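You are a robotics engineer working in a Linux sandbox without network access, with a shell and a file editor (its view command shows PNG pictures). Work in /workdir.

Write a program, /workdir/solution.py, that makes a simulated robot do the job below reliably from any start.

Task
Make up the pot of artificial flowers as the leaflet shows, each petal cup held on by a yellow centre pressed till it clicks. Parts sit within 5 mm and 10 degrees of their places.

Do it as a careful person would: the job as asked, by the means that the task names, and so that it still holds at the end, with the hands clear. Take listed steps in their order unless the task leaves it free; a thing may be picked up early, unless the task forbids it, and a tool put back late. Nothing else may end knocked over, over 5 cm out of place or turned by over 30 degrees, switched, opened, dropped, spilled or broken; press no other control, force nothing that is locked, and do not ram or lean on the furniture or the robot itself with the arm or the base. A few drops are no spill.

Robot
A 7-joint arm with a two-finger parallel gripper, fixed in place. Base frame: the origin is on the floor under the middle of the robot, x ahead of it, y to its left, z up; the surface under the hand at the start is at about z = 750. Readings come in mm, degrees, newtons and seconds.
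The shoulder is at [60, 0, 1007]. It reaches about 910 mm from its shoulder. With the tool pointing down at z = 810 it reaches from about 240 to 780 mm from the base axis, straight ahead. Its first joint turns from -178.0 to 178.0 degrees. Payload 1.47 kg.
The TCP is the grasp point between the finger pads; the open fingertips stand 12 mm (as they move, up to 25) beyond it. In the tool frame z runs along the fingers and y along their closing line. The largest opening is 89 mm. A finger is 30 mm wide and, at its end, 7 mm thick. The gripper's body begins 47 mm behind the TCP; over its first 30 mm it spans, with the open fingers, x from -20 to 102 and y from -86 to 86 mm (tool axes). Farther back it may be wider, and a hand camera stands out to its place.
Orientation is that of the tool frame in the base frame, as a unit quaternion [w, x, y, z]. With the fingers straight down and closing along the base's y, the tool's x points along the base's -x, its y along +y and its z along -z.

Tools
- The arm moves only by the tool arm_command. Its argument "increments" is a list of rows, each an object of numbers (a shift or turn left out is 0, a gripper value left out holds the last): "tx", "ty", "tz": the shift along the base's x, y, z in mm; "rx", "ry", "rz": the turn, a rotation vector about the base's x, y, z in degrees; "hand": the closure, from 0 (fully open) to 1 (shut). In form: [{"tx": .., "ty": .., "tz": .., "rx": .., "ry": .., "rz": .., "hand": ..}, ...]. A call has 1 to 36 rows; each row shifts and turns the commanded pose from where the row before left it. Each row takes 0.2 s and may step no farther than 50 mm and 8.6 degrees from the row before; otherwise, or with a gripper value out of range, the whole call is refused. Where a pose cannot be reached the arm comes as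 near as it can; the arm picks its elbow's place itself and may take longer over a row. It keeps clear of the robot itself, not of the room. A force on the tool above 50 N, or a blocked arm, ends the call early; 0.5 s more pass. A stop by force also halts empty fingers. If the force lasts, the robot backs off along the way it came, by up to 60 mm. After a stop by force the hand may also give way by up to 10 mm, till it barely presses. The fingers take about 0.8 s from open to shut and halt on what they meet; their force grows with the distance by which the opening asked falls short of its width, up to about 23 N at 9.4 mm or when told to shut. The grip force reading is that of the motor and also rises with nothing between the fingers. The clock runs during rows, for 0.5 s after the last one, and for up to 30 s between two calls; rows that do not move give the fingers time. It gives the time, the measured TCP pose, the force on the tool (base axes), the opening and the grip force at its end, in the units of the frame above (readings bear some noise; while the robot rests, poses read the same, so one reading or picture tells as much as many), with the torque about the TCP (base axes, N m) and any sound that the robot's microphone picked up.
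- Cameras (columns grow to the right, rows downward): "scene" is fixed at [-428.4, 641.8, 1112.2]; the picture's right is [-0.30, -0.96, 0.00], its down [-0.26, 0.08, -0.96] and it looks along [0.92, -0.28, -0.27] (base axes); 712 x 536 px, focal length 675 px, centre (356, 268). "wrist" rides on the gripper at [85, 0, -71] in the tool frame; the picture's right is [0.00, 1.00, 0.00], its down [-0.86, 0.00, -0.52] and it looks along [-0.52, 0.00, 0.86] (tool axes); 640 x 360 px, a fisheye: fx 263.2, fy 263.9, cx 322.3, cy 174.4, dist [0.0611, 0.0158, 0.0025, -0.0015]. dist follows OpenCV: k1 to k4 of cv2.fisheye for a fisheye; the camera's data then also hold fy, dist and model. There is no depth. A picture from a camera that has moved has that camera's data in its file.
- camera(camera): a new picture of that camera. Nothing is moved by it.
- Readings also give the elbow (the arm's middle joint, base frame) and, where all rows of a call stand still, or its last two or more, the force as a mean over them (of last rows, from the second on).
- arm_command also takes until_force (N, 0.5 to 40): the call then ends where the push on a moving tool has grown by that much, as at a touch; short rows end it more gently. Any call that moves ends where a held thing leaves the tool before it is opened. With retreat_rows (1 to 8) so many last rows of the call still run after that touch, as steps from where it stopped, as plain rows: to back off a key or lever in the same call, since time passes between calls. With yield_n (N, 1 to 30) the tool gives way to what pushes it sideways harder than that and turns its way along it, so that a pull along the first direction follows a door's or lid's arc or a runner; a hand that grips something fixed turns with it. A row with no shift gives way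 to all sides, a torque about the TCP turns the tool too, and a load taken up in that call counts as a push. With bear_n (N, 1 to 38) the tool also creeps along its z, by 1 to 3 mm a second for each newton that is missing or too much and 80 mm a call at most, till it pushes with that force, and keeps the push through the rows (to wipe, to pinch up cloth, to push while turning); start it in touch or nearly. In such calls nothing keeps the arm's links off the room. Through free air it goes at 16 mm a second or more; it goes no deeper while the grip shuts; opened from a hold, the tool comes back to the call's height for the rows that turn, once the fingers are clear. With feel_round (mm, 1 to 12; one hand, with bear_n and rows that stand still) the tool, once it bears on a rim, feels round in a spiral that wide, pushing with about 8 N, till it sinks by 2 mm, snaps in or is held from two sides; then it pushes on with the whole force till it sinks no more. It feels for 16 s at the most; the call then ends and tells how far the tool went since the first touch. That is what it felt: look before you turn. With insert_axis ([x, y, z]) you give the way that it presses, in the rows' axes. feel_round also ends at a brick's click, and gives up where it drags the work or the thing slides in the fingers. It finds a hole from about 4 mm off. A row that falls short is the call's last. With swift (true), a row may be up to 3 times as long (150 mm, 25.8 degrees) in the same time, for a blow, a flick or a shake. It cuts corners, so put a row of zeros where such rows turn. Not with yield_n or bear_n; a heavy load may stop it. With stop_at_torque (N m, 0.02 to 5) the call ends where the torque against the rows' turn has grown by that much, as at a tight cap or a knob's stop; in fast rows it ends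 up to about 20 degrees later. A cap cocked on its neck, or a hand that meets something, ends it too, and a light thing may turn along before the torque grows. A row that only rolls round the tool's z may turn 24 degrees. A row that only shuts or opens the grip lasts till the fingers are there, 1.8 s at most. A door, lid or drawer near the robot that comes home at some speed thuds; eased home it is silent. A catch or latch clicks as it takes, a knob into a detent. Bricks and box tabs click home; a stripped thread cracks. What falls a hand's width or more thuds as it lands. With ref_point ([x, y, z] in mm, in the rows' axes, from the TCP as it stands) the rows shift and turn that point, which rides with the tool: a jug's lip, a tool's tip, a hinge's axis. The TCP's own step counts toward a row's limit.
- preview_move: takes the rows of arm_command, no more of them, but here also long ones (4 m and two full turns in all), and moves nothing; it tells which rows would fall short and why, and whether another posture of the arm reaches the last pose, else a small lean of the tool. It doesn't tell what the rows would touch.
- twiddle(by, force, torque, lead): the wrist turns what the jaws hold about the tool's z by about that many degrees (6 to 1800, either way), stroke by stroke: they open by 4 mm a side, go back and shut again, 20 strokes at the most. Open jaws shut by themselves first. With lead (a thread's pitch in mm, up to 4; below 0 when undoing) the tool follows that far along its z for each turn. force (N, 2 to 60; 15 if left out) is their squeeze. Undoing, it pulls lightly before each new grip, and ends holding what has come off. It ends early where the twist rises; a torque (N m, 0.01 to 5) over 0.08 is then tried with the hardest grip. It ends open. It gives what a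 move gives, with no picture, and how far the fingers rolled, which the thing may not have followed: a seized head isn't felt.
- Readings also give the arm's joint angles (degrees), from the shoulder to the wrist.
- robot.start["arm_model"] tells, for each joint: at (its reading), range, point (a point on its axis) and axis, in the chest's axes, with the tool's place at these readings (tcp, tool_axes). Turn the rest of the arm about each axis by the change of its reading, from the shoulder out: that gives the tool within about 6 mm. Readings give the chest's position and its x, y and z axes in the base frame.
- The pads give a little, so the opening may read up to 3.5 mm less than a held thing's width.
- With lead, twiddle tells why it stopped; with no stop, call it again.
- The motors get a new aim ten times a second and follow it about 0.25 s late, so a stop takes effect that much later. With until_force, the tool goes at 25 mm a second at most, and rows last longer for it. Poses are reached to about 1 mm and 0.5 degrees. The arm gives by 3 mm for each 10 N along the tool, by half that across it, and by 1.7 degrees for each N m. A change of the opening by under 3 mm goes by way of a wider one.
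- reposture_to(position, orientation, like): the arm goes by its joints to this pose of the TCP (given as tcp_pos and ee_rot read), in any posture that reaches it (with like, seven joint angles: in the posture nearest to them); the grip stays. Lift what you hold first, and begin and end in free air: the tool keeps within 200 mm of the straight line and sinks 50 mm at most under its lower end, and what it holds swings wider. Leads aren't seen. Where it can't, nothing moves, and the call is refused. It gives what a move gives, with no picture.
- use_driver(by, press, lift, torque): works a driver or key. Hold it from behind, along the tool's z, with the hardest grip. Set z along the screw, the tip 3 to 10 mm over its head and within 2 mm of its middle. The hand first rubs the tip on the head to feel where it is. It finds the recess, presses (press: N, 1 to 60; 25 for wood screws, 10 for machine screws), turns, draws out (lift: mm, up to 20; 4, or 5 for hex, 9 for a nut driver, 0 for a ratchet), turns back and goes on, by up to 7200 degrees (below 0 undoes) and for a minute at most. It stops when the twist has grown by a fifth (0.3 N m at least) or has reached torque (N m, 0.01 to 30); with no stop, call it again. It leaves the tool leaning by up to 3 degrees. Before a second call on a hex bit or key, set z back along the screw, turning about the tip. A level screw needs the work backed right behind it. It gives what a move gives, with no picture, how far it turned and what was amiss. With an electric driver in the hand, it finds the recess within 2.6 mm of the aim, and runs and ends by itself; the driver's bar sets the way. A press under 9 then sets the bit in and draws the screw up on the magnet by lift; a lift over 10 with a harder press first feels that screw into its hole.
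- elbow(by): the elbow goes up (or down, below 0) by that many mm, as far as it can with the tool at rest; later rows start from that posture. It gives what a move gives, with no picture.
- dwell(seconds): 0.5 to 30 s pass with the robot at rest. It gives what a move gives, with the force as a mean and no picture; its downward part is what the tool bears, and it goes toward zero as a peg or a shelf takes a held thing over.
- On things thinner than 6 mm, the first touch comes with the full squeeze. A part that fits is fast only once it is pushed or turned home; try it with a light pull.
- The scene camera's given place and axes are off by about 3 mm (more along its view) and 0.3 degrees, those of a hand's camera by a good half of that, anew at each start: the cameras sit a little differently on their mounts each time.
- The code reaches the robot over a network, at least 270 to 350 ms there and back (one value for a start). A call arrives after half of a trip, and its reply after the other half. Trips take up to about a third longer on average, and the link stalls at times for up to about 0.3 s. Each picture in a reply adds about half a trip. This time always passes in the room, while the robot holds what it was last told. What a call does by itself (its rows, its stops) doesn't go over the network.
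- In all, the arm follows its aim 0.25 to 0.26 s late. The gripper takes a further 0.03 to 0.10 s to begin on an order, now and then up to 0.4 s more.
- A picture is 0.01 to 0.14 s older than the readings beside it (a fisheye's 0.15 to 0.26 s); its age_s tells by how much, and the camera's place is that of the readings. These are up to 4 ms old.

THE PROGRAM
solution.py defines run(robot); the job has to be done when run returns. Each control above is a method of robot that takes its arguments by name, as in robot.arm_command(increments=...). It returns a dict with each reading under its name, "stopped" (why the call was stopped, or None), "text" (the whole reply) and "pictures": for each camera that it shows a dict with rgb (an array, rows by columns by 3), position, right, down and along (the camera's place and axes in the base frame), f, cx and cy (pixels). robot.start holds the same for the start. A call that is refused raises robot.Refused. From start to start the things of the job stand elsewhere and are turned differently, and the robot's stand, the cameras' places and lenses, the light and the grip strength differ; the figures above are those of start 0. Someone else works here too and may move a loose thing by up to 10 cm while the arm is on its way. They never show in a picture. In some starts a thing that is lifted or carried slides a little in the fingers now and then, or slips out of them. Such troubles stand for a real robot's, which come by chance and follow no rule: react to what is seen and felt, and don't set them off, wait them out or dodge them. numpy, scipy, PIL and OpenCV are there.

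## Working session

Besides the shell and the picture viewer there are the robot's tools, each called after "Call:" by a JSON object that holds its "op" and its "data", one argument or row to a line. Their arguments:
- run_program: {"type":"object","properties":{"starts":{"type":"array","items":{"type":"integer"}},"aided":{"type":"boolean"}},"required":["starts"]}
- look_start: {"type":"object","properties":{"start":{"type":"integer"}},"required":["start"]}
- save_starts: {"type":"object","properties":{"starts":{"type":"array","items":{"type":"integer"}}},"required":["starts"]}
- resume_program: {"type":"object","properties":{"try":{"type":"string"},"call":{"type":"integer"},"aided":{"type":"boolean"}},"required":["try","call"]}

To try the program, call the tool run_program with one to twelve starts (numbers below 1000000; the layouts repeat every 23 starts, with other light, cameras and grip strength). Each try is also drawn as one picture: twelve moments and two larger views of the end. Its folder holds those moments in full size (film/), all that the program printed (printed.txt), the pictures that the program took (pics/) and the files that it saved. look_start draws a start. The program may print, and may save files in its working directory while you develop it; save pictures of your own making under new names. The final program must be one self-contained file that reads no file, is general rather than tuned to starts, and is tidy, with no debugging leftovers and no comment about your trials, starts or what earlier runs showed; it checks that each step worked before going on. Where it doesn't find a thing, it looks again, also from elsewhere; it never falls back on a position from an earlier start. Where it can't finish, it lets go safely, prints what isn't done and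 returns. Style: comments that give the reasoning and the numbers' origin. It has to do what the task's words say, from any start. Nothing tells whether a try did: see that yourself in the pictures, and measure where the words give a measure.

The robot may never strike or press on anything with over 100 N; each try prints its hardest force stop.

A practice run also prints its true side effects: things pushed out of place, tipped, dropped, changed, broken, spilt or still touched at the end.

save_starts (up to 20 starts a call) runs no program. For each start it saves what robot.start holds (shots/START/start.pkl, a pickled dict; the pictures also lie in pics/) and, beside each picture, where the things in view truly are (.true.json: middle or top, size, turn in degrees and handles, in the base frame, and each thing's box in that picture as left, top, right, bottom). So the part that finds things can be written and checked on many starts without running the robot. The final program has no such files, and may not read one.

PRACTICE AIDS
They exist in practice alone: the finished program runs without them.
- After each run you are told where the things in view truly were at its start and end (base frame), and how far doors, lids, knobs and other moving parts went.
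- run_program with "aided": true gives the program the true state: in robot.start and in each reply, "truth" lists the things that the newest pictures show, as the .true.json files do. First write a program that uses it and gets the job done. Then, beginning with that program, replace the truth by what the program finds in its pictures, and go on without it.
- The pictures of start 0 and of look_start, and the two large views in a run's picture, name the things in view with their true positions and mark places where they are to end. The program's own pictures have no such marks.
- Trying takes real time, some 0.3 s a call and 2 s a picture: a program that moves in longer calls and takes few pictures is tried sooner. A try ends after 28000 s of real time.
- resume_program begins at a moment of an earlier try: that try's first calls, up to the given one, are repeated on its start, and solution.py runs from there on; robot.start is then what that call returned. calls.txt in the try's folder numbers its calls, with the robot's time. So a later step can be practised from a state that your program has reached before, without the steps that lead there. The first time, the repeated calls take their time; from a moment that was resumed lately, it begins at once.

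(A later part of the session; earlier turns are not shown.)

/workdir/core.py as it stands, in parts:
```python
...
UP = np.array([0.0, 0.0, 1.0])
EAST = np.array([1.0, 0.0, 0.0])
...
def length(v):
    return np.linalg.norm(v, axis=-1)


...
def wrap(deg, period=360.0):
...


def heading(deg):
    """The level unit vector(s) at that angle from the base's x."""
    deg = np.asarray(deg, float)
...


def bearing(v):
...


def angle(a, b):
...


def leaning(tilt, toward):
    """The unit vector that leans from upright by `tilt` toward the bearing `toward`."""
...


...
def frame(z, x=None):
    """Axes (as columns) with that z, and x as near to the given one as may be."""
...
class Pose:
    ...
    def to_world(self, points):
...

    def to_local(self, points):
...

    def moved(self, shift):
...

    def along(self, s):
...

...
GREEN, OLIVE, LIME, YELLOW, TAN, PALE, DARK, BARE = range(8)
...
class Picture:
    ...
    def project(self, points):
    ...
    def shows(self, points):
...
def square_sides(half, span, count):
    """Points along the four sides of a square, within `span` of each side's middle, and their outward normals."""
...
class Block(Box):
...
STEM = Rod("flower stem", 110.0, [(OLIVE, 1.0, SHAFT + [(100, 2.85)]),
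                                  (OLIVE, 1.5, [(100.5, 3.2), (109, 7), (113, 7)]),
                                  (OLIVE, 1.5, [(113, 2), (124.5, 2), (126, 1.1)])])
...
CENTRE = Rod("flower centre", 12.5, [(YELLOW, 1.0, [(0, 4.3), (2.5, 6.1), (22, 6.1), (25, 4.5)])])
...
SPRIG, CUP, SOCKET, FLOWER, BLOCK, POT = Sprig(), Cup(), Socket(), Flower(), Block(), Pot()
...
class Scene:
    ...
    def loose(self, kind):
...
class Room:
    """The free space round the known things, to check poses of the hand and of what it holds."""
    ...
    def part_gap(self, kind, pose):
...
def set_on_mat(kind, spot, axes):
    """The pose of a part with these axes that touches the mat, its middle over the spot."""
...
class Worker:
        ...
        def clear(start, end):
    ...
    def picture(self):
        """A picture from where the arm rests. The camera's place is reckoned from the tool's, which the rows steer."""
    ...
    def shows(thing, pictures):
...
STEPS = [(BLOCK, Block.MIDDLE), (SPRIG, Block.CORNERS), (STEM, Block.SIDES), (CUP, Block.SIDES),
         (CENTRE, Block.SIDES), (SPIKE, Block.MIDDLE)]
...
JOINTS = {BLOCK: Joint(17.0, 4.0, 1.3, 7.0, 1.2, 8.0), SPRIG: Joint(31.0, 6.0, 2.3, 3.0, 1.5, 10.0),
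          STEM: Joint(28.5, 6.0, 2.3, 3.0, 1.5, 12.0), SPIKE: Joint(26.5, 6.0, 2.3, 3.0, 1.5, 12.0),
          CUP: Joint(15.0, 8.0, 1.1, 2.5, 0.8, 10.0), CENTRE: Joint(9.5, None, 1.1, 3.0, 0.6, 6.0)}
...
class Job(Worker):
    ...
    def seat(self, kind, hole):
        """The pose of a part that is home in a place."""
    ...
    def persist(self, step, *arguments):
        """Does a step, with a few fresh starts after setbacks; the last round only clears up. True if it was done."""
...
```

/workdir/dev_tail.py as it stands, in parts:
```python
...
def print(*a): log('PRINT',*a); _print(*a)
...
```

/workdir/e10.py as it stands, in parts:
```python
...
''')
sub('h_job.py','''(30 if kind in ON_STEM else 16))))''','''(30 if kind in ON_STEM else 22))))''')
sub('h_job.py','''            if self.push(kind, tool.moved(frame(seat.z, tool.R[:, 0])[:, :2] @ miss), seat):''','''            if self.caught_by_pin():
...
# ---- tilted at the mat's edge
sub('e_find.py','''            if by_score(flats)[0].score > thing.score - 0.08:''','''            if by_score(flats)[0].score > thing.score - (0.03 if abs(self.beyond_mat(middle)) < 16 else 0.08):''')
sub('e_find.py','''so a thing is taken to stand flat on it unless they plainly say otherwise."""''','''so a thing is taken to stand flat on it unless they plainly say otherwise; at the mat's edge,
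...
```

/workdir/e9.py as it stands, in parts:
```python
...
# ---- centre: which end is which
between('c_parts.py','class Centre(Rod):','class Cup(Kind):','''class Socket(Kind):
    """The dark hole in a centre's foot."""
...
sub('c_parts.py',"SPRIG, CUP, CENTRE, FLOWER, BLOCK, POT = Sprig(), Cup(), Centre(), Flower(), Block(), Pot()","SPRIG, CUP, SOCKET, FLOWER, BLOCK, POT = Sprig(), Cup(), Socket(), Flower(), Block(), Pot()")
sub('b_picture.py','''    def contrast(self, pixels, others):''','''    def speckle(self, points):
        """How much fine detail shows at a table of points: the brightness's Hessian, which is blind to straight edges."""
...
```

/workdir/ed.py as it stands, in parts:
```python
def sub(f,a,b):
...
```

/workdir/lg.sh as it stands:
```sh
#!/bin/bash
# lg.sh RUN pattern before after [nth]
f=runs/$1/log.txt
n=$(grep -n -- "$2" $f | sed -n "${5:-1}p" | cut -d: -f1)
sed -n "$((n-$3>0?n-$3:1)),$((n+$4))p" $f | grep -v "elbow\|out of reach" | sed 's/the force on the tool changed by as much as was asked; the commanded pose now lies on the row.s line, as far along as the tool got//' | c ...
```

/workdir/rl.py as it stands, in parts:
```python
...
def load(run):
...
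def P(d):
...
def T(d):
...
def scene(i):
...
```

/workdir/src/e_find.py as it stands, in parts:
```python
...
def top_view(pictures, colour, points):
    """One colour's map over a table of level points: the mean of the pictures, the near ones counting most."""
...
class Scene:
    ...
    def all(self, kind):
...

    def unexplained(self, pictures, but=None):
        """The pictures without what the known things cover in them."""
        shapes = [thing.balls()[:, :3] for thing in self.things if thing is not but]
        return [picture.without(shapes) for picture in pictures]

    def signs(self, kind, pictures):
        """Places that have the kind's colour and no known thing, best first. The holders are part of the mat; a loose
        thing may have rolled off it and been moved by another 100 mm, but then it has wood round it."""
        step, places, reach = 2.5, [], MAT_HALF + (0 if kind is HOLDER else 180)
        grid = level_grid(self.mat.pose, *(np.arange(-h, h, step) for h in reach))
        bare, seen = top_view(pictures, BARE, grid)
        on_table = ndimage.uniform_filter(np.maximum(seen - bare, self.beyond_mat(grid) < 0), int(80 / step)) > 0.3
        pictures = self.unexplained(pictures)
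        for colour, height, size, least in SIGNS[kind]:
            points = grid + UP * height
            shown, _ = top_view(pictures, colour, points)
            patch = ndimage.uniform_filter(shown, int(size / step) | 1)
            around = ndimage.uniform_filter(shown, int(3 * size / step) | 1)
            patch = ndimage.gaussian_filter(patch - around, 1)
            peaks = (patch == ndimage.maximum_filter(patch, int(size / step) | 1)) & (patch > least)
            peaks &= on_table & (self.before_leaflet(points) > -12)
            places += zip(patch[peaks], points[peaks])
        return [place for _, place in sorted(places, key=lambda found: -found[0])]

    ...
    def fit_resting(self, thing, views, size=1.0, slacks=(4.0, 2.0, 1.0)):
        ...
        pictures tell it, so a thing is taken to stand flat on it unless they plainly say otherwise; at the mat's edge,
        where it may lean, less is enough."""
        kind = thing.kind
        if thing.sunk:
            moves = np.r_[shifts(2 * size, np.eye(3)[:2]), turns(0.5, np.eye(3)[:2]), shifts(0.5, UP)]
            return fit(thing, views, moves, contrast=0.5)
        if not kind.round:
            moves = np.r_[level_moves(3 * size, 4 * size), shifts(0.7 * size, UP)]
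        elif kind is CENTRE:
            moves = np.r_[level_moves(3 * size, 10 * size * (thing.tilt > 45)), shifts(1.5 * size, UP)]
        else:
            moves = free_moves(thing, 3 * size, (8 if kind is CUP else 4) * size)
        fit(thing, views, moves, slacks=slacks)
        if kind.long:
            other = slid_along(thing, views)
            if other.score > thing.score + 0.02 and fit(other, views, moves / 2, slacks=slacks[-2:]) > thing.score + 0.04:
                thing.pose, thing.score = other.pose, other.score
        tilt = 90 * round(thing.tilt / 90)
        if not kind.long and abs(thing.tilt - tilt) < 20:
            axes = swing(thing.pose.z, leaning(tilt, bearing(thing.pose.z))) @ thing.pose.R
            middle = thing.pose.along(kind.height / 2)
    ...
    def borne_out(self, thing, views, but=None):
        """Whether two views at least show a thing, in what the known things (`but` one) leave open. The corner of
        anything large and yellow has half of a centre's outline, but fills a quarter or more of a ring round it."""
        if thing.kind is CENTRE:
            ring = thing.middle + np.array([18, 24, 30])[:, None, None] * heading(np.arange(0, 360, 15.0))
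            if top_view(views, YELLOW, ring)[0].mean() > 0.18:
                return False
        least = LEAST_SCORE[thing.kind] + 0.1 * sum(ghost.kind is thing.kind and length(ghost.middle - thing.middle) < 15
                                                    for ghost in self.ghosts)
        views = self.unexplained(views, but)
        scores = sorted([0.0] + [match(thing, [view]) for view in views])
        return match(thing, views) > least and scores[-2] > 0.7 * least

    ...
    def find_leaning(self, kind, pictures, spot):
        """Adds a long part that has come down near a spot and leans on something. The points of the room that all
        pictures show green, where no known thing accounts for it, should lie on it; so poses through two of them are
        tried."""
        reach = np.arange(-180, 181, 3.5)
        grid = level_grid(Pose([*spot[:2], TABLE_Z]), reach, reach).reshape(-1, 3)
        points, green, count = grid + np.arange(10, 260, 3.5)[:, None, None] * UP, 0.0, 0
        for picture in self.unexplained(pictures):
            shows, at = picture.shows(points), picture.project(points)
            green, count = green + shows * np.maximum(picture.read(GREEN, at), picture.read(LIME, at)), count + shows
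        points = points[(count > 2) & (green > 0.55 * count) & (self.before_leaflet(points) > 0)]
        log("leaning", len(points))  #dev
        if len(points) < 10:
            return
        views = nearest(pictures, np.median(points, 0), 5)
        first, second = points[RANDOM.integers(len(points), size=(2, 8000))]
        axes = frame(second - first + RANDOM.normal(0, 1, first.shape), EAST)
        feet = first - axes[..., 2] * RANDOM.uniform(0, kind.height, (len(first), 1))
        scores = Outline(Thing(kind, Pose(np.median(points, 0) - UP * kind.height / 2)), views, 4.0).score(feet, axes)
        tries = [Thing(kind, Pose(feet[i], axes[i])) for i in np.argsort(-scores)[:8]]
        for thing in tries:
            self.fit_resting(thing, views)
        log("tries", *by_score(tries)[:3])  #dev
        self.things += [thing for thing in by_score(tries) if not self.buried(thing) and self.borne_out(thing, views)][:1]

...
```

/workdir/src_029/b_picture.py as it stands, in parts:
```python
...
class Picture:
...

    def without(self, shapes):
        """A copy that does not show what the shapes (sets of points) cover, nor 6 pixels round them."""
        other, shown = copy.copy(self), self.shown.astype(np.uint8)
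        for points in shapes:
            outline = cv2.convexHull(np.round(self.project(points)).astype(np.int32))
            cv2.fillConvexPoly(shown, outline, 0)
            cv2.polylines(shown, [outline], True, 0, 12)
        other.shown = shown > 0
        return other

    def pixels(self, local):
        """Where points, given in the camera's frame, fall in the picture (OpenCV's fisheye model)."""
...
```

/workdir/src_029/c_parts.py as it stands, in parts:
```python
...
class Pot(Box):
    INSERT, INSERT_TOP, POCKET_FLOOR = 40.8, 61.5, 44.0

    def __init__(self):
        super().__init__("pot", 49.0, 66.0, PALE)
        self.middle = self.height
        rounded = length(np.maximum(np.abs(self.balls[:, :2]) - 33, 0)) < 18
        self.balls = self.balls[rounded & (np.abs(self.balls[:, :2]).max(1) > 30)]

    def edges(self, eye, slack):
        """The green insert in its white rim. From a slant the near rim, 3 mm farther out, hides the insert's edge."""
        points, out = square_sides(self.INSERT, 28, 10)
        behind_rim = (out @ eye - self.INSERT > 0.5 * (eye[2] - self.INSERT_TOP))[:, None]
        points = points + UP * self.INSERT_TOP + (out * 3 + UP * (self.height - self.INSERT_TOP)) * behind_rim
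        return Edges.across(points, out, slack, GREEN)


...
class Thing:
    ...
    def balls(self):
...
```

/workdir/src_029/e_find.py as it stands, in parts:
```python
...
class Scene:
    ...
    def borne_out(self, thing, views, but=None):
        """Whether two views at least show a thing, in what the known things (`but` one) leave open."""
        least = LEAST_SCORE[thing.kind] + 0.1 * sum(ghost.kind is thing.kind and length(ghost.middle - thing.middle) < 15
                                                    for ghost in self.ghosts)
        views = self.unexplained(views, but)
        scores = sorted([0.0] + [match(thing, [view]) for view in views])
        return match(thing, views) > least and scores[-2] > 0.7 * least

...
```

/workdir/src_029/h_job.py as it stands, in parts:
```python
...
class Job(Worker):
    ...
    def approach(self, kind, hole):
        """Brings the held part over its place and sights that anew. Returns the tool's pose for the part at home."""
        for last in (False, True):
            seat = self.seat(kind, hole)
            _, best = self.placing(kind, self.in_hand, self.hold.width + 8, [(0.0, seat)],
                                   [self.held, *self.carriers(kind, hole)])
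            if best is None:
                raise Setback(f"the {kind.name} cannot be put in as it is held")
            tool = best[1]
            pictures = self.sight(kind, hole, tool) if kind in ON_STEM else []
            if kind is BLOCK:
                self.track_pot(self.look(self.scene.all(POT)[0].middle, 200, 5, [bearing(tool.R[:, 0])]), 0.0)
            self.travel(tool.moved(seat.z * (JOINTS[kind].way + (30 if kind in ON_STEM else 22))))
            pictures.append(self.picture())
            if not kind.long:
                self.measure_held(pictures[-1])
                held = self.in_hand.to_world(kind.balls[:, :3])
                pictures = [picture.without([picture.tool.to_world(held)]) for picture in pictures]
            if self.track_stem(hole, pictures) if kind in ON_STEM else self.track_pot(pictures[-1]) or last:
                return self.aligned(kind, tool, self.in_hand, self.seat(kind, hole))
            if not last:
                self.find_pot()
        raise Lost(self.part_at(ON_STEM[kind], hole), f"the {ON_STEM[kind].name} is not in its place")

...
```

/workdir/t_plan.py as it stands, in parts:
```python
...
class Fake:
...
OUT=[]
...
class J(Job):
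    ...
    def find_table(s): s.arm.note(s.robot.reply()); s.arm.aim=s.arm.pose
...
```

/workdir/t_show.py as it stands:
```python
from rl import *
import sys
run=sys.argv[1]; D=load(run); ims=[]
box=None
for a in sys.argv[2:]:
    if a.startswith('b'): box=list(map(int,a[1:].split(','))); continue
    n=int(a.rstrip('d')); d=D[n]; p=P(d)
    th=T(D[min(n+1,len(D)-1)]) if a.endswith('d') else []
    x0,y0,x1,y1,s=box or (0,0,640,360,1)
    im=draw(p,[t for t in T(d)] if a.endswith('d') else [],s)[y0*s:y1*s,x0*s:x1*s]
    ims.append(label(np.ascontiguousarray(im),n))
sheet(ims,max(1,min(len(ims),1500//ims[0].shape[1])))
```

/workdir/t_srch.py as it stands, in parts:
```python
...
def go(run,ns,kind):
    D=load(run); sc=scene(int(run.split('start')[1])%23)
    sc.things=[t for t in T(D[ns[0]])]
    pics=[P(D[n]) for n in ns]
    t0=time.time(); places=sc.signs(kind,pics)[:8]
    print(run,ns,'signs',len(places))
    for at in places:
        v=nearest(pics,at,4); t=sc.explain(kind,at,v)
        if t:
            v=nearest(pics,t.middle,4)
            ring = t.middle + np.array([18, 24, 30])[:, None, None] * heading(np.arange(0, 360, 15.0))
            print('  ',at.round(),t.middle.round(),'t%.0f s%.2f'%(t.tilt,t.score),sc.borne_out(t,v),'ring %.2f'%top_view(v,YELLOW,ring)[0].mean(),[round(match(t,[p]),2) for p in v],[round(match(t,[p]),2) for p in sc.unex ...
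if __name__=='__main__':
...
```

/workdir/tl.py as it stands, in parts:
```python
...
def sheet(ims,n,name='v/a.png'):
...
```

```bash
cd /workdir && python - <<'E'
from ed import *
sub('e_find.py','''        """Whether two views at least show a thing, in what the known things (`but` one) leave open. The corner of
        anything large and yellow has half of a centre's outline, but fills a quarter or more of a ring round it."""
        if thing.kind is CENTRE:
            ring = thing.middle + np.array([18, 24, 30])[:, None, None] * heading(np.arange(0, 360, 15.0))
            if top_view(views, YELLOW, ring)[0].mean() > 0.18:
                return False
''','''        """Whether two views at least show a thing, in what the known things (`but` one) leave open."""
''')
sub('e_find.py','''            places += zip(patch[peaks]''','''            if kind is CENTRE:
                # The corner of any yellow sheet has half of a centre's outline, but fills over a quarter of a square
                # round it; of one of 60 mm, a centre fills a twelfth.
                peaks &= ndimage.uniform_filter(shown, int(60 / step)) < 0.2
            places += zip(patch[peaks]''')
E
python build.py; sed -i 's/\[round(match(t,\[p\]),2) for p in v\],\[round(match(t,\[p\]),2) for p in sc.unexplained(v)\]/np.round([match(t,[p]) for p in v],2),np.round([match(t,[p]) for p in sc.unexplained(v)],2)/' t_srch.py; python t_srch.py; python - <<'E'
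from rl import *
D=load('029_start7'); sc=scene(7); sc.things=T(D[138])
ims=[]
for n in (138,139,140):
    p=P(D[n]); u=sc.unexplained([p])[0]
    im=p.rgb.copy(); im[~u.shown]=im[~u.shown]//2
    ims.append(cv2.resize(im[20:260,200:520],None,fx=1.5,fy=1.5))
sheet(ims,3)
E
```

```text
2208 lines
029_start7 [138, 139, 140] signs 0
029_start7 [185, 186, 187] signs 0
027_start3 [145, 146, 147] signs 1
   [449.  90. 761.] [450.  90. 764.] t90 s0.66 True ring 0.02 [0.98 0.98 0.  ] [0.98 0.98 0.  ]
027_start7 [154, 155, 156] signs 3
   [587.  57. 761.] [587.  56. 764.] t90 s0.61 True ring 0.06 [ 0.99  0.93 -0.09] [0.99 0.93 0.  ]
   [377. 507. 761.] [380. 488. 762.] t0 s0.52 False ring 0.47 [0.51] [0.67]
   [212. 347. 761.] [211. 347. 756.] t90 s0.59 False ring 0.28 [0.58] [0.98]
028_start52 [155, 156, 157] signs 2
   [496. 305. 761.] [496. 306. 764.] t90 s0.58 True ring 0.00 [1.   0.   0.76] [1.   0.   0.99]
   [-130.  553.  761.] [-142.  558.  756.] t90 s0.49 False ring 0.04 [0.48] [0.48]
026_start19 [367, 368, 369] signs 1
   [  3. 434. 761.] [  2. 437. 756.] t90 s0.42 False ring 0.05 [0.44] [0.44]
```

View /workdir/v/a.png

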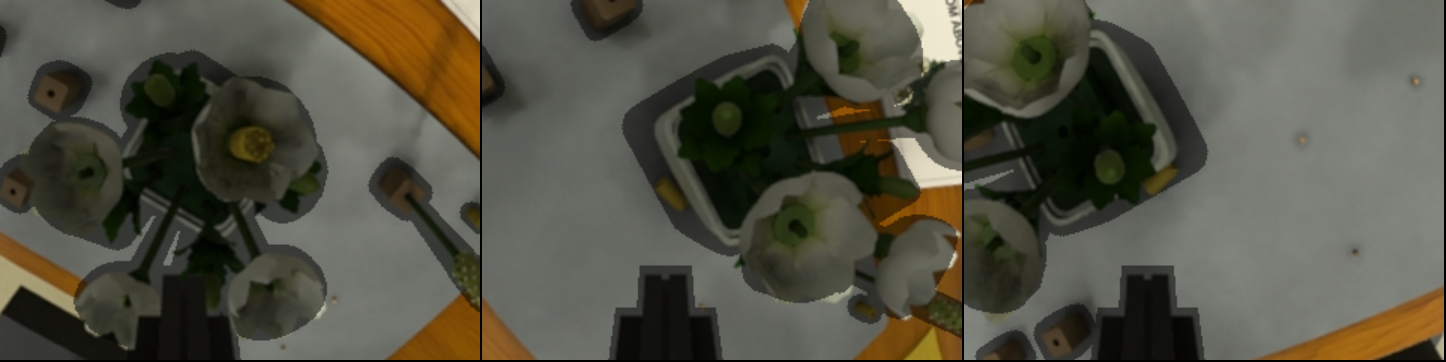

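```bash
cd /workdir && python - <<'E'
from rl import *
ims=[]
for run,n in (('029_start12',93),('029_start22',104),('029_start7',186)):
  D=load(run)
  best=[]
  for n,d in enumerate(D[:60]):
    pots=[t for t in T(d) if t.kind is POT]
    if not pots: continue
    p=P(d); pot=pots[0]; e=p.camera.p-pot.pose.along(33)
    if p.shows(pot.pose.along(33)) and length(e)<260 and np.abs(p.project(pot.pose.along(33))-[320,170]).max()<150: best.append((-angle(e,UP),n))
  for _,n in sorted(best)[:2]:
    p=P(D[n]); pot=[t for t in T(D[n]) if t.kind is POT][0]
    s=3; im=cv2.resize(p.rgb,None,fx=s,fy=s,interpolation=cv2.INTER_CUBIC)
    for h,z,c in ((49,66,(255,0,0)),(44,0,(255,0,255)),(38,0,(0,0,255)),(32,0,(0,255,255))):
        pts,_=square_sides(h,h*.75,8)
        for q in p.project(pot.pose.to_world(pts+UP*z)): cv2.circle(im,tuple(((q+.5)*s).astype(int)),2,c,-1)
    c=(p.project(pot.pose.along(25))*s).astype(int); im=cv2.copyMakeBorder(im,250,250,250,250,0)
    ims.append(np.ascontiguousarray(im[c[1]:c[1]+500,c[0]:c[0]+500]))
sheet(ims,3)
E
```

```text
(no output)
```

View /workdir/v/a.png

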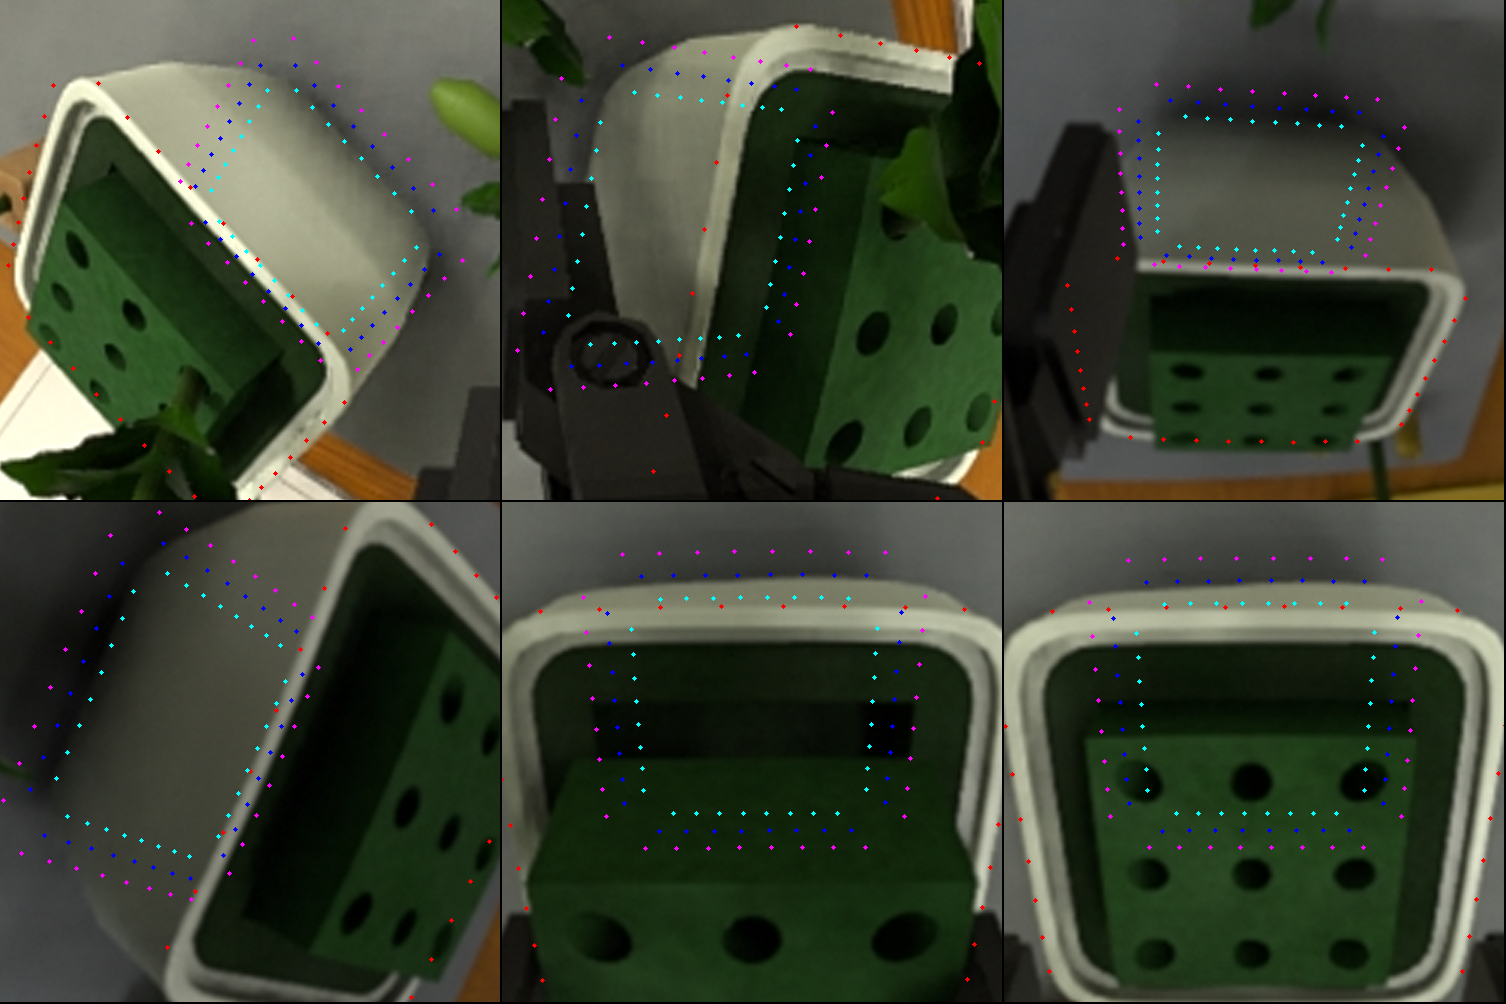

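```bash
cd /workdir && python - <<'E'
from ed import *
sub('c_parts.py','''        self.balls = self.balls[rounded & (np.abs(self.balls[:, :2]).max(1) > 30)]
''','''        self.balls = self.balls[rounded & (np.abs(self.balls[:, :2]).max(1) > 30)]
        self.balls[:, :2] *= np.interp(self.balls[:, 2:3], *self.WALL.T) / self.half
''')
sub('c_parts.py','''POCKET_FLOOR = 40.8, 61.5, 44.0
''','''POCKET_FLOOR = 40.8, 61.5, 44.0
    WALL = np.array([[0, 35], [12, 41], [30, 46], [60, 49.0]])        # heights and half widths
''')
sub('b_picture.py','''    def without(self, shapes):
        """A copy that does not show what the shapes (sets of points) cover, nor 6 pixels round them."""
        other, shown = copy.copy(self), self.shown.astype(np.uint8)
        for points in shapes:
''','''    def without(self, shapes):
        """A copy that does not show what the shapes cover. Each is a set of points and a margin in pixels."""
        other, shown = copy.copy(self), self.shown.astype(np.uint8)
        for points, margin in shapes:
''')
sub('b_picture.py','True, 0, 12)','True, 0, 2 * margin)')
sub('h_job.py','picture.without([picture.tool.to_world(held)])','picture.without([(picture.tool.to_world(held), 6)])')
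sub('e_find.py','''    def unexplained(self, pictures, but=None):
        """The pictures without what the known things cover in them."""
        shapes = [thing.balls()[:, :3] for thing in self.things if thing is not but]
''','''    def unexplained(self, pictures, kind, but=None):
        """The pictures without what the known things cover in them, and a margin where they might be taken for that
        kind. Nothing else has a centre's yellow, and a centre is small enough to lie within such a margin."""
        shapes = [(thing.balls()[:, :3], 0 if kind is CENTRE and thing.kind is not CENTRE else 6)
                  for thing in self.things if thing is not but]
''')
sub('e_find.py','pictures = self.unexplained(pictures)\n','pictures = self.unexplained(pictures, kind)\n')
sub('e_find.py','self.unexplained(views, but)','self.unexplained(views, thing.kind, but)')
sub('e_find.py','in self.unexplained(pictures):','in self.unexplained(pictures, kind):')
E
python build.py; sed -i 's/sc.unexplained(v)/sc.unexplained(v,kind)/' t_srch.py; python t_srch.py;  python - <<'E'
from rl import *
D=load('029_start7'); sc=scene(7); sc.things=T(D[138])
print([ (t.pose.p,t.pose.yaw) for t in sc.all(POT)])
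E
```

```text
2212 lines
029_start7 [138, 139, 140] signs 5
   [462.  97. 761.] [462.  93. 764.] t90 s0.57 True ring 0.00 [0.72 0.99 0.  ] [0.93 0.99 0.  ]
   [679. 319. 761.] [682. 316. 756.] t90 s0.40 False ring 0.03 [0.41] [0.48]
   [ 792. -391.  761.] [ 798. -401.  756.] t90 s0.56 False ring 0.04 [0.55] [0.53]
   [ 764. -288.  761.] [ 769. -296.  756.] t90 s0.47 False ring 0.04 [0.48] [0.44]
   [ 767. -353.  761.] [ 773. -364.  762.] t0 s0.47 False ring 0.04 [0.43] [0.43]
029_start7 [185, 186, 187] signs 3
   [274. 374. 761.] [269. 376. 756.] t90 s0.67 False ring 0.07 [0.65] [0.]
   [342. 462. 761.] [340. 469. 756.] t90 s0.40 False ring 0.19 [0.39] [0.38]
   [322. 447. 761.] [323. 456. 756.] t90 s0.93 False ring 0.19 [0.92] [0.]
027_start3 [145, 146, 147] signs 3
   [449.  90. 761.] [450.  91. 764.] t90 s0.66 True ring 0.02 [0.99 0.98 0.  ] [0.99 0.98 0.  ]
   [ 721. -360.  761.] [ 720. -365.  756.] t90 s0.78 False ring 0.27 [0.78] [0.79]
   [ 633. -301.  761.] [ 635. -297.  756.] t90 s0.40 False ring 0.28 [0.49] [0.83]
027_start7 [154, 155, 156] signs 8
   [587.  57. 761.] [587.  56. 764.] t90 s0.61 True ring 0.06 [ 0.99  0.94 -0.09] [0.99 0.94 0.  ]
   [377. 507. 761.] [380. 488. 762.] t0 s0.54 False ring 0.47 [0.52] [0.66]
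   [214. 349. 761.] [218. 353. 756.] t90 s0.47 False ring 0.32 [0.5] [0.75]
   [209. 339. 761.] [211. 345. 756.] t90 s0.58 False ring 0.29 [0.58] [0.94]
   [ 379. -283.  761.] [ 382. -286.  756.] t90 s0.47 False ring 0.04 [0.46] [0.5]
   [ 454. -221.  761.] [ 450. -231.  756.] t90 s0.42 False ring 0.03 [0.43] [0.35]
   [ 394. -281.  761.] [ 397. -282.  756.] t90 s0.37 False ring 0.10 [0.42] [0.47]
   [ 407. -223.  761.] [ 402. -231.  762.] t0 s0.33 False ring 0.03 [0.34] [0.53]
028_start52 [155, 156, 157] signs 2
   [500. 305. 761.] [496. 306. 764.] t90 s0.59 True ring 0.00 [1.   0.   0.76] [1.  0.  0.9]
   [-130.  553.  761.] [-142.  558.  756.] t90 s0.49 False ring 0.04 [0.49] [0.49]
026_start19 [367, 368, 369] signs 4
   [385. 478. 761.] [387. 475. 764.] t90 s0.96 True ring 0.03 [0.91 0.99] [0.94 0.99]
   [ 29. 640. 761.] [ 18. 652. 756.] t90 s0.79 False ring 0.05 [0.73] [0.76]
   [  3. 434. 761.] [  1. 437. 756.] t90 s0.40 False ring 0.04 [0.44] [0.44]
   [-85. 746. 761.] [-82. 747. 756.] t90 s0.67 False ring 0.18 [0.69] [0.]
[(array([508.47233169, 107.47835723, 758.        ]), np.float64(-0.5739107651098075))]
```

```bash
cd /workdir && cat t_plan.py; cat tl.py | head -40; cat dev_tail_027.txt | sed -n '/_DROP=/,/^_pic=/p'
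```

```text
from rl import *
import sys
st0=pickle.load(open('shots/7/start.pkl','rb'))
class Fake:
    class Refused(Exception): pass
    def __init__(s): 
        s.start=st0; s.p=Pose([460,200,1110],tool_axes(heading(-65)*24,25)); s.w=88.9; s.t=0; s.J=[0]*7; s.reach=Reach(st0); s.job=None
    def reply(s):
        x,y,z,w=Rotation.from_matrix(s.p.R).as_quat(); s.J=s.reach.solve([s.p])[0][0]
        return {'ee_rot':[w,x,y,z],'tcp_pos':s.p.p,'width':s.w,'joint angles':s.J,'wrist_force':[0,0,0],'elbow':[*(s.p.p[:2]*.2+[48,0]),1300],'stopped':None,'text':''}
    def arm_command(s,increments,**k):
        for r in increments:
            assert length(np.array([r.get(a,0) for a in('tx','ty','tz')]))<50 and length(np.array([r.get(a,0) for a in('rx','ry','rz')]))<8.6, r
            s.p=Pose(s.p.p+[r.get(a,0) for a in('tx','ty','tz')],turn([r.get(a,0) for a in('rx','ry','rz')])@s.p.R)
            if 'hand' in r: s.w=88.9*(1-r['hand']) if r['hand']<1 else s.gw
        s.t+=.2*len(increments)+.9; return s.reply()
    def elbow(s,by): return s.reply()
    def reposture_to(s,position,orientation,like):
        w,x,y,z=orientation; s.p=Pose(position,Rotation.from_quat([x,y,z,w]).as_matrix()); s.t+=4; return s.reply()
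OUT=[]
class NP:
    tool=Pose([0,0,0])
    def without(s,a): return s
Scene.fit_resting=staticmethod(lambda *a,**k:None); Scene.explain=lambda *a:None
class J(Job):
    def clear_route(s,g,a):
        r=super().clear_route(g,a)
        if a<14 or (r and len(r)>4): OUT.append('R%d/%d'%(a,len(r or [])))
        return r
    def picture(s): s.robot.t+=.6; return NP()
    def shows(s,*a): return True
    def calibrate(s): pass
    def nudge(s,t):
        p=t.pose; s.inspect=lambda t:None; super().nudge(t); del s.inspect; OUT.append('NUDGED'); t.pose=Pose(p.p+(t.pose.p-p.p)*2,p.R)
    def measure_held(s,p): return True
    def track_pot(s,*p): return True
    def track_stem(s,h,p): return True
    def check(s,t): pass
    def search(s,t): pass
    def grasp(s,t,tool,hold): s.robot.gw=hold.width; OUT.append('%s'%(hold.name[:3],) if hold not in HOLDS[t.kind][:2] else ''); super().grasp(t,tool,hold)
    def push(s,kind,tool,seat): s.arm.feel(tool,1.5,3); return True
    def find_table(s): s.arm.note(s.robot.reply()); s.arm.aim=s.arm.pose
    def need(s,k):
        if not s.scene.loose(k): raise Setback('none')
        return s.scene.loose(k)
    def put_down(s,seats=None):
        t=s.held; super().put_down(seats); OUT.append('->t%d'%t.tilt)
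        if t.kind is CENTRE and t.tilt>100: t.pose=set_on_mat(CENTRE,t.middle,frame(leaning(90,bearing(t.pose.z)),UP))
def lg(*a):
    if a[0]=='==' and OUT and OUT[-1].startswith(('!!','|')): return
    if a[0]=='==': OUT.append('|'+a[1].split()[-1][:3])
    if a[0]=='fetch': OUT.append('%.1f'%a[3])
    if a[0]=='shift': OUT.append('SHIFT%.1f/%d'%a[1:3])
    if a[0]=='nudge': OUT.append('nudge%s'%(a[1:],))
    if a[0].startswith('travel'): OUT.append('REPOSTURE')
core.wrong_way_round=lambda *a:False; core.match=lambda *a:0; core.log=lg; core.print=lambda s: OUT.append('!!'+s[-22:]) if not any(o=='!!'+s[-22:] for o in OUT[-6:]) else None
if __name__=='__main__':
  for i in map(int,sys.argv[1:]):
    OUT.clear(); t0=time.process_time(); r=Fake(); j=J(r); j.scene=scene(i)
    for c in j.scene.all(CENTRE):
        if c.tilt>45 and j.scene.beyond_mat(c.pose.p)>j.scene.beyond_mat(c.pose.along(25)): c.pose=c.pose*Pose(UP*25,turn(EAST*180))
    for c in j.scene.all(CENTRE):
        if c.tilt<10: c.pose=Pose([*c.pose.p[:2],758 if c.pose.p[2]>755 else 750])
    for c in j.scene.all(CUP):
        if j.scene.beyond_mat(c.pose.p)<-10: c.pose=Pose([*c.pose.p[:2],758])
    j.make_up()
    print(i,'cpu %.0f robot %.0f'%(time.process_time()-t0,r.t),' '.join(o for o in OUT if o)[:520],flush=True)
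from core import *
import core,pickle,time
from tools_truth import truth
from lib0 import save,plane,onz,facing
def shots(i): return pickle.load(open(f'runs/{"015" if i<12 else "016"}_start{i}/shots.pkl','rb'))
def given(P): return Pose(P['tcp'],P['R']).inverse()*Pose(P['position'],np.array([P['right'],P['down'],P['along']]).T)
def pic(P,white=(1,1,.92),mount=None): return Picture(P,Pose(P['tcp'],P['R']),P.get('w',88.8),white,given(P)*(mount or Pose([0,0,0])))
def draw(p,things,scale=2,box=None,slack=0.):
    im=cv2.resize(np.clip((p.rgb/255.)**.75*255,0,255).astype(np.uint8),None,fx=scale,fy=scale,interpolation=cv2.INTER_CUBIC)
    for t in things:
        eye=p.camera.p; pose=Pose(t.pose.p,frame(t.pose.z,eye-t.pose.p)) if t.kind.round else t.pose
        e=t.edges(pose.to_local(eye),.3); X=pose.to_world((e.inner+e.outer)/2)
        for (u,v),s in zip((p.project(X)+.5)*scale-.5,p.shows(X)):
            if abs(u)<9999 and abs(v)<9999: cv2.circle(im,(int(round(u)),int(round(v))),1,(255,0,255) if s else (0,128,255),-1)
    if box is not None:
        u,v=(p.project(np.array(box[0],float))*scale).astype(int); h=box[1]*scale
        im=np.pad(im,((3*h,3*h),(3*h,3*h),(0,0)))[np.clip(v,-h,im.shape[0]+h)+2*h:,np.clip(u,-h,im.shape[1]+h)+2*h:][:2*h,:2*h]
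    return np.ascontiguousarray(im)
def sheet(ims,n,name='v/a.png'):
    h=max(i.shape[0] for i in ims); w=max(i.shape[1] for i in ims)
    ims=[np.pad(i,((0,h-i.shape[0]+2),(0,w-i.shape[1]+2),(0,0))) for i in ims]
    while len(ims)%n: ims.append(ims[0]*0)
    save(name,np.vstack([np.hstack(ims[k:k+n]) for k in range(0,len(ims),n)]))
def label(im,t): cv2.putText(im,str(t),(3,14),0,.5,(255,255,0),1); return im
_DROP=['bud spike']
_fill=Job.fill
def _drilled(s,kind,hole):
    if 'truth' in s.robot.start:
        if not hasattr(s,'drills'):
            s.rng=np.random.default_rng(int(s.robot.start['pictures']['wrist']['rgb'].sum())+1)
            s.drills=[CUP]+[BLOCK]*(s.rng.random()<.45)+[CENTRE]*(s.rng.random()<.45)
        if kind in s.drills and (kind is not CENTRE or hole==Block.SIDES[-1]):
            s.drills.remove(kind)
            hs={CUP:holds(17,48,(-60,-55),(-8,),6),BLOCK:holds(24,58,(-55,-60),(0,),6),CENTRE:HOLDS[CENTRE]}[kind]
            thing=min(s.need(kind),key=lambda t:s.picking(t,hs)[0]); s.inspect(thing)
            best=s.picking(thing,hs)[1]
            if best:
                s.grasp(thing,*best[1:])
                tilt={CUP:128,BLOCK:s.rng.choice([90,124]),CENTRE:0}[kind]
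                spots=[(c,q.p) for c,q in s.free_seats(thing) if q.z[2]>.9][:5]
                if kind is CENTRE: spots=[(0,s.scene.all(POT)[0].middle+heading(s.rng.uniform(0,360))*92)]
                seats=[(c+h/30,set_on_mat(kind,p,frame(leaning(tilt,t),UP if tilt else EAST)).moved(UP*h)) for c,p in spots for t in range(0,360,45) for h in (10,40,70,100,130,200)]
                best=s.placing(kind,s.in_hand,s.hold.width+14,seats,[thing])[1]
                if best: s.travel(best[1])
                log('INJECT',kind.name,tilt,bool(best),(s.arm.pose*s.in_hand).p)
                s.arm.grip(s.hold.width+14); s.arm.straight(s.arm.aim.moved(UP*40-s.arm.aim.z*20)) if s.arm.opening>2 else 0
                s.in_hand=s.in_hand.moved(np.array([0,0,20.])); s.arm.grip(0); s.arm.check_hold()
    return _fill(s,kind,hole)
Job.fill=_drilled
_pic=Worker.picture
```

```bash
cd /workdir && cat > t_near.py <<'E'
from t_plan import *
rng=np.random.default_rng(int(sys.argv[2]))
K={'centre':CENTRE,'cup':CUP,'stem':STEM}[sys.argv[1]]
for i in map(int,sys.argv[3:]):
    OUT.clear(); t0=time.process_time(); r=Fake(); j=J(r); j.scene=sc=scene(i); j.find_table()
    hole=Block.SIDES[rng.integers(4)]
    for kind,holes in STEPS[:-1]:
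        if STEPS.index((kind,holes))>[k for k,_ in STEPS].index(K): break
        for h in holes:
            t=sc.loose(kind)[0]
            if kind is K and h==hole: last=t; t.home='x'; continue
            t.pose=j.seat(kind,h); t.home=h; t.sunk=JOINTS[kind].way if kind.long else 0
    last.home=None; last.sunk=0; pot=sc.all(POT)[0]; room=Room(sc,[last])
    while True:
        b=rng.uniform(0,360); tilt={CENTRE:90,CUP:0,STEM:88}[K]
        last.pose=set_on_mat(K,pot.pose.p+heading(b)*rng.uniform(40,90),frame(leaning(tilt,rng.uniform(0,360)),UP if tilt else EAST))
        if -1<room.part_gap(K,last.pose.moved(UP*.1))<3 and room.tree.query(last.balls()[:,:3])[0].min()<7 and np.abs(pot.pose.to_local(last.balls()[:,:3])[:,:2]).max(1).min()>30: break
    at=pot.pose.to_local(last.pose.along(K.height/2))
    ok=j.persist(j.fill,K,hole)
    print(i,ok,at.round(),'rel',round(wrap(b-bearing(pot.pose.p))),'cpu %.0f robot %.0f'%(time.process_time()-t0,r.t),' '.join(o if not o.startswith('nudge') else 'nudge' for o in OUT if o)[:260],flush=True)
E
(python t_near.py centre 1 0 1 2 3 4 5 6 7 > v/n1.txt 2>&1 &) ; timeout 560 python t_near.py cup 2 8 9 10 11 12 13; sleep 5; cat v/n1.txt
```

```text
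8 True [43. 69. 13.] rel 53 cpu 11 robot 86 |cup inf SHIFT3.9/23 (17, 30, 0) ->t0 1.0
9 True [  5. -71.  12.] rel -78 cpu 12 robot 83 |cup R14/5 inf SHIFT7.1/23 (17, 30, 0) ->t0 1.0
10 False [ 4. 71. 12.] rel 56 cpu 345 robot 10 |cup inf SHIFTinf/23 !!e grasped where it is. inf SHIFTinf/23 |cup inf SHIFTinf/23 |cup inf SHIFTinf/23 !!e grasped where it is. inf SHIFTinf/23 |cup inf SHIFTinf/23 |cup inf SHIFTinf/23 !!e grasped where it is. inf SHIFTinf/23 |cup inf SHIFTinf/23
Traceback (most recent call last):
  File "/workdir/t_near.py", line 19, in <module>
    ok=j.persist(j.fill,K,hole)
  File "/workdir/core.py", line 2175, in persist
    step(*arguments)
    ~~~~^^^^^^^^^^^^
  File "/workdir/core.py", line 2161, in fill
    self.fetch(kind, hole)
    ~~~~~~~~~~^^^^^^^^^^^^
  File "/workdir/core.py", line 2044, in fetch
    self.nudge(thing)
    ~~~~~~~~~~^^^^^^^
  File "/workdir/t_plan.py", line 34, in nudge
    p=t.pose; s.inspect=lambda t:None; super().nudge(t); del s.inspect; OUT.append('NUDGED'); t.pose=Pose(p.p+(t.pose.p-p.p)*2,p.R)
                                       ~~~~~~~~~~~~~^^^
  File "/workdir/core.py", line 1778, in nudge
    arm.grip(0)
    ~~~~~~~~^^^
  File "/workdir/core.py", line 1176, in grip
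    self.call("arm_command", increments=[{"hand": closure}])
    ~~~~~~~~~^^^^^^^^^^^^^^^^^^^^^^^^^^^^^^^^^^^^^^^^^^^^^^^
  File "/workdir/core.py", line 1124, in call
    self.note(getattr(self.robot, control)(**arguments))
              ~~~~~~~~~~~~~~~~~~~~~~~~~~~~^^^^^^^^^^^^^
  File "/workdir/t_plan.py", line 15, in arm_command
    if 'hand' in r: s.w=88.9*(1-r['hand']) if r['hand']<1 else s.gw
                                                               ^^^^
AttributeError: 'Fake' object has no attribute 'gw'. Did you mean: 'w'?
```

```bash
cd /workdir && sed -i 's/s.w=88.9; s.t=0/s.w=88.9; s.gw=0; s.t=0/' t_plan.py && sed -i 's/ok=j.persist(j.fill,K,hole)/ok=True\n    try: j.fill(K,hole)\n    except Setback as e: ok=str(e)[-25:]/' t_near.py; (timeout 500 python t_near.py centre 1 0 1 2 3 4 5 6 7 8 9 10 11 > v/n1.txt 2>&1 &) ; timeout 500 python t_near.py cup 2 10 11 12 13 14 15 16 17; cat v/n1.txt
```

```text
10 True [ 38. -69.  12.] rel -92 cpu 74 robot 139 |cup inf SHIFTinf/23 nudge NUDGED inf SHIFTinf/23 nudge NUDGED inf SHIFT10.2/23 (17, 30, 0) R6/4 R14/5 ->t0 1.0
11 True [-49.  67.  12.] rel 174 cpu 11 robot 106 |cup R14/6 inf SHIFT4.2/23 (17, 30, 0) R14/6 R14/7 ->t0 1.0
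12 True [-66.  25.  13.] rel 132 cpu 11 robot 105 |cup inf SHIFT4.2/23 (17, 30, 0) R14/6 R14/7 ->t0 1.0
13 ot be grasped where it is [ 60. -55.  11.] rel -51 cpu 36 robot 7 |cup inf SHIFTinf/23
14 True [20. 70. 11.] rel 138 cpu 12 robot 101 |cup inf SHIFT6.2/23 (17, 30, 0) R14/6 R14/6 ->t0 1.8
15 True [-28.  71.  11.] rel 113 cpu 10 robot 103 |cup inf SHIFT4.0/23 (17, 30, 0) R14/7 ->t0 1.8
16 True [-67.   3.  12.] rel -173 cpu 46 robot 121 |cup R14/6 inf SHIFTinf/23 nudge NUDGED inf SHIFT5.9/23 (17, 30, 0) ->t0 1.0
17 True [-70.  37.  12.] rel 108 cpu 12 robot 110 |cup R14/5 inf SHIFT4.1/23 (17, 30, 0) R14/8 ->t0 1.3
0 True [-42. -52.   5.] rel -134 cpu 43 robot 168 |cen inf SHIFTinf/39 nudge NUDGED inf SHIFT17.2/39 (12, -145, -11.5) R14/6 ->t124 inf SHIFT4.9/39 (20, 28, -11.5) ->t0 1.8
1 ot be grasped where it is [-40. -54.   3.] rel -97 cpu 54 robot 31 |cen R14/5 inf SHIFTinf/39 nudge NUDGED inf SHIFTinf/39
Traceback (most recent call last):
  File "/workdir/t_near.py", line 10, in <module>
    t=sc.loose(kind)[0]
      ~~~~~~~~~~~~~~^^^
IndexError: list index out of range
```

```bash
cd /workdir && W=200 ./lg.sh 029_start9 "cup does not show" 9 1 1; W=200 ./lg.sh 029_start14 "cup does not show" 9 1 1; python t_show.py 029_start9 b160,40,480,340,2 105d 106d 107d 108d 109d 110d
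```

```text
c379 p104 stem <flower [413.4 331.5 868.4] t17.9 b-134 s0.53> tip moved [0.4 0.6 0.2] (0.54)
c379 p104 == petal cup (0 -1)
c384 p106 inspect <cup [383.7 107.3 762.0] t0.0 b75 s0.57> moved [-0.8 -0.5 -2.4] scores (0.54 0.54)
c384 p106 fetch <cup [383.7 107.3 762.0] t0.0 b75 s0.57> cost 1.81 0.65 (0.67)
c387 p107 pregrasp <cup [383.7 107.3 762.0] t0.0 b75 s0.57> scores (0.54 0.54 0.46)
c390 p107 grasp (17 0 0 7 14) width 47.60 force [-0.9 -0.2 -0.6] err [-0.3 0.4 0.8]
c392 p108 held <cup [384.1 103.2 787.5] t8.1 b-99 s0.24> foot [-1.9 0.9 -1.9] turn 0.14 (0.24 0.28) shows 0.24
c394 p109 held <cup [357.9 102.7 787.7] t8.0 b-99 s0.20> foot [-1.9 0.2 -1.9] turn 0.08 (0.20 0.23) shows 0.20
c396 p110 held <cup [433.2 55.5 794.6] t19.2 b-93 s0.27> foot [3.9 0.5 -8.3] turn 11.19 (0.21 0.27) shows 0.27
c396 p110 PRINT Setback: the petal cup does not show in the fingers.
c402 p110 put down petal cup [463.6 115.4 759.3] 0.00 at [0.0 -0.6 0.4] True
c414 p118 stem <flower [547.0 -102.5 868.3] t18.1 b-123 s0.55> tip moved [0.4 0.5 0.2] (0.45)
c414 p118 == petal cup (0 -1)
c418 p120 inspect <cup [291.8 -258.6 762.0] t0.0 b-27 s0.51> moved [-0.8 0.2 -3.4] scores (0.48 0.49)
c418 p120 fetch <cup [291.8 -258.6 762.0] t0.0 b-27 s0.51> cost 1.88 0.72 (2.33)
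c421 p121 pregrasp <cup [291.8 -258.6 762.0] t0.0 b-27 s0.51> scores (0.48 0.49 0.55)
c424 p121 grasp (17 0 0 7 14) width 48.50 force [0.4 -0.3 -0.1] err [-0.4 -0.3 -0.4]
c426 p122 held <cup [292.3 -259.1 796.7] t13.2 b-150 s0.17> foot [3.2 0.9 -9.7] turn 13.24 (0.11 0.17) shows 0.17
c428 p123 held <cup [266.8 -258.2 786.9] t0.2 b-110 s0.14> foot [0.2 0.1 0.2] turn 0.13 (0.14 0.17) shows 0.14
c430 p124 held <cup [191.7 -308.2 787.2] t0.4 b-80 s0.09> foot [0.2 0.3 0.3] turn 0.15 (0.09 0.10) shows 0.09
c430 p124 PRINT Setback: the petal cup does not show in the fingers.
c436 p124 put down petal cup [415.1 -279.3 759.3] 0.00 at [0.6 0.0 -1.3] True
```

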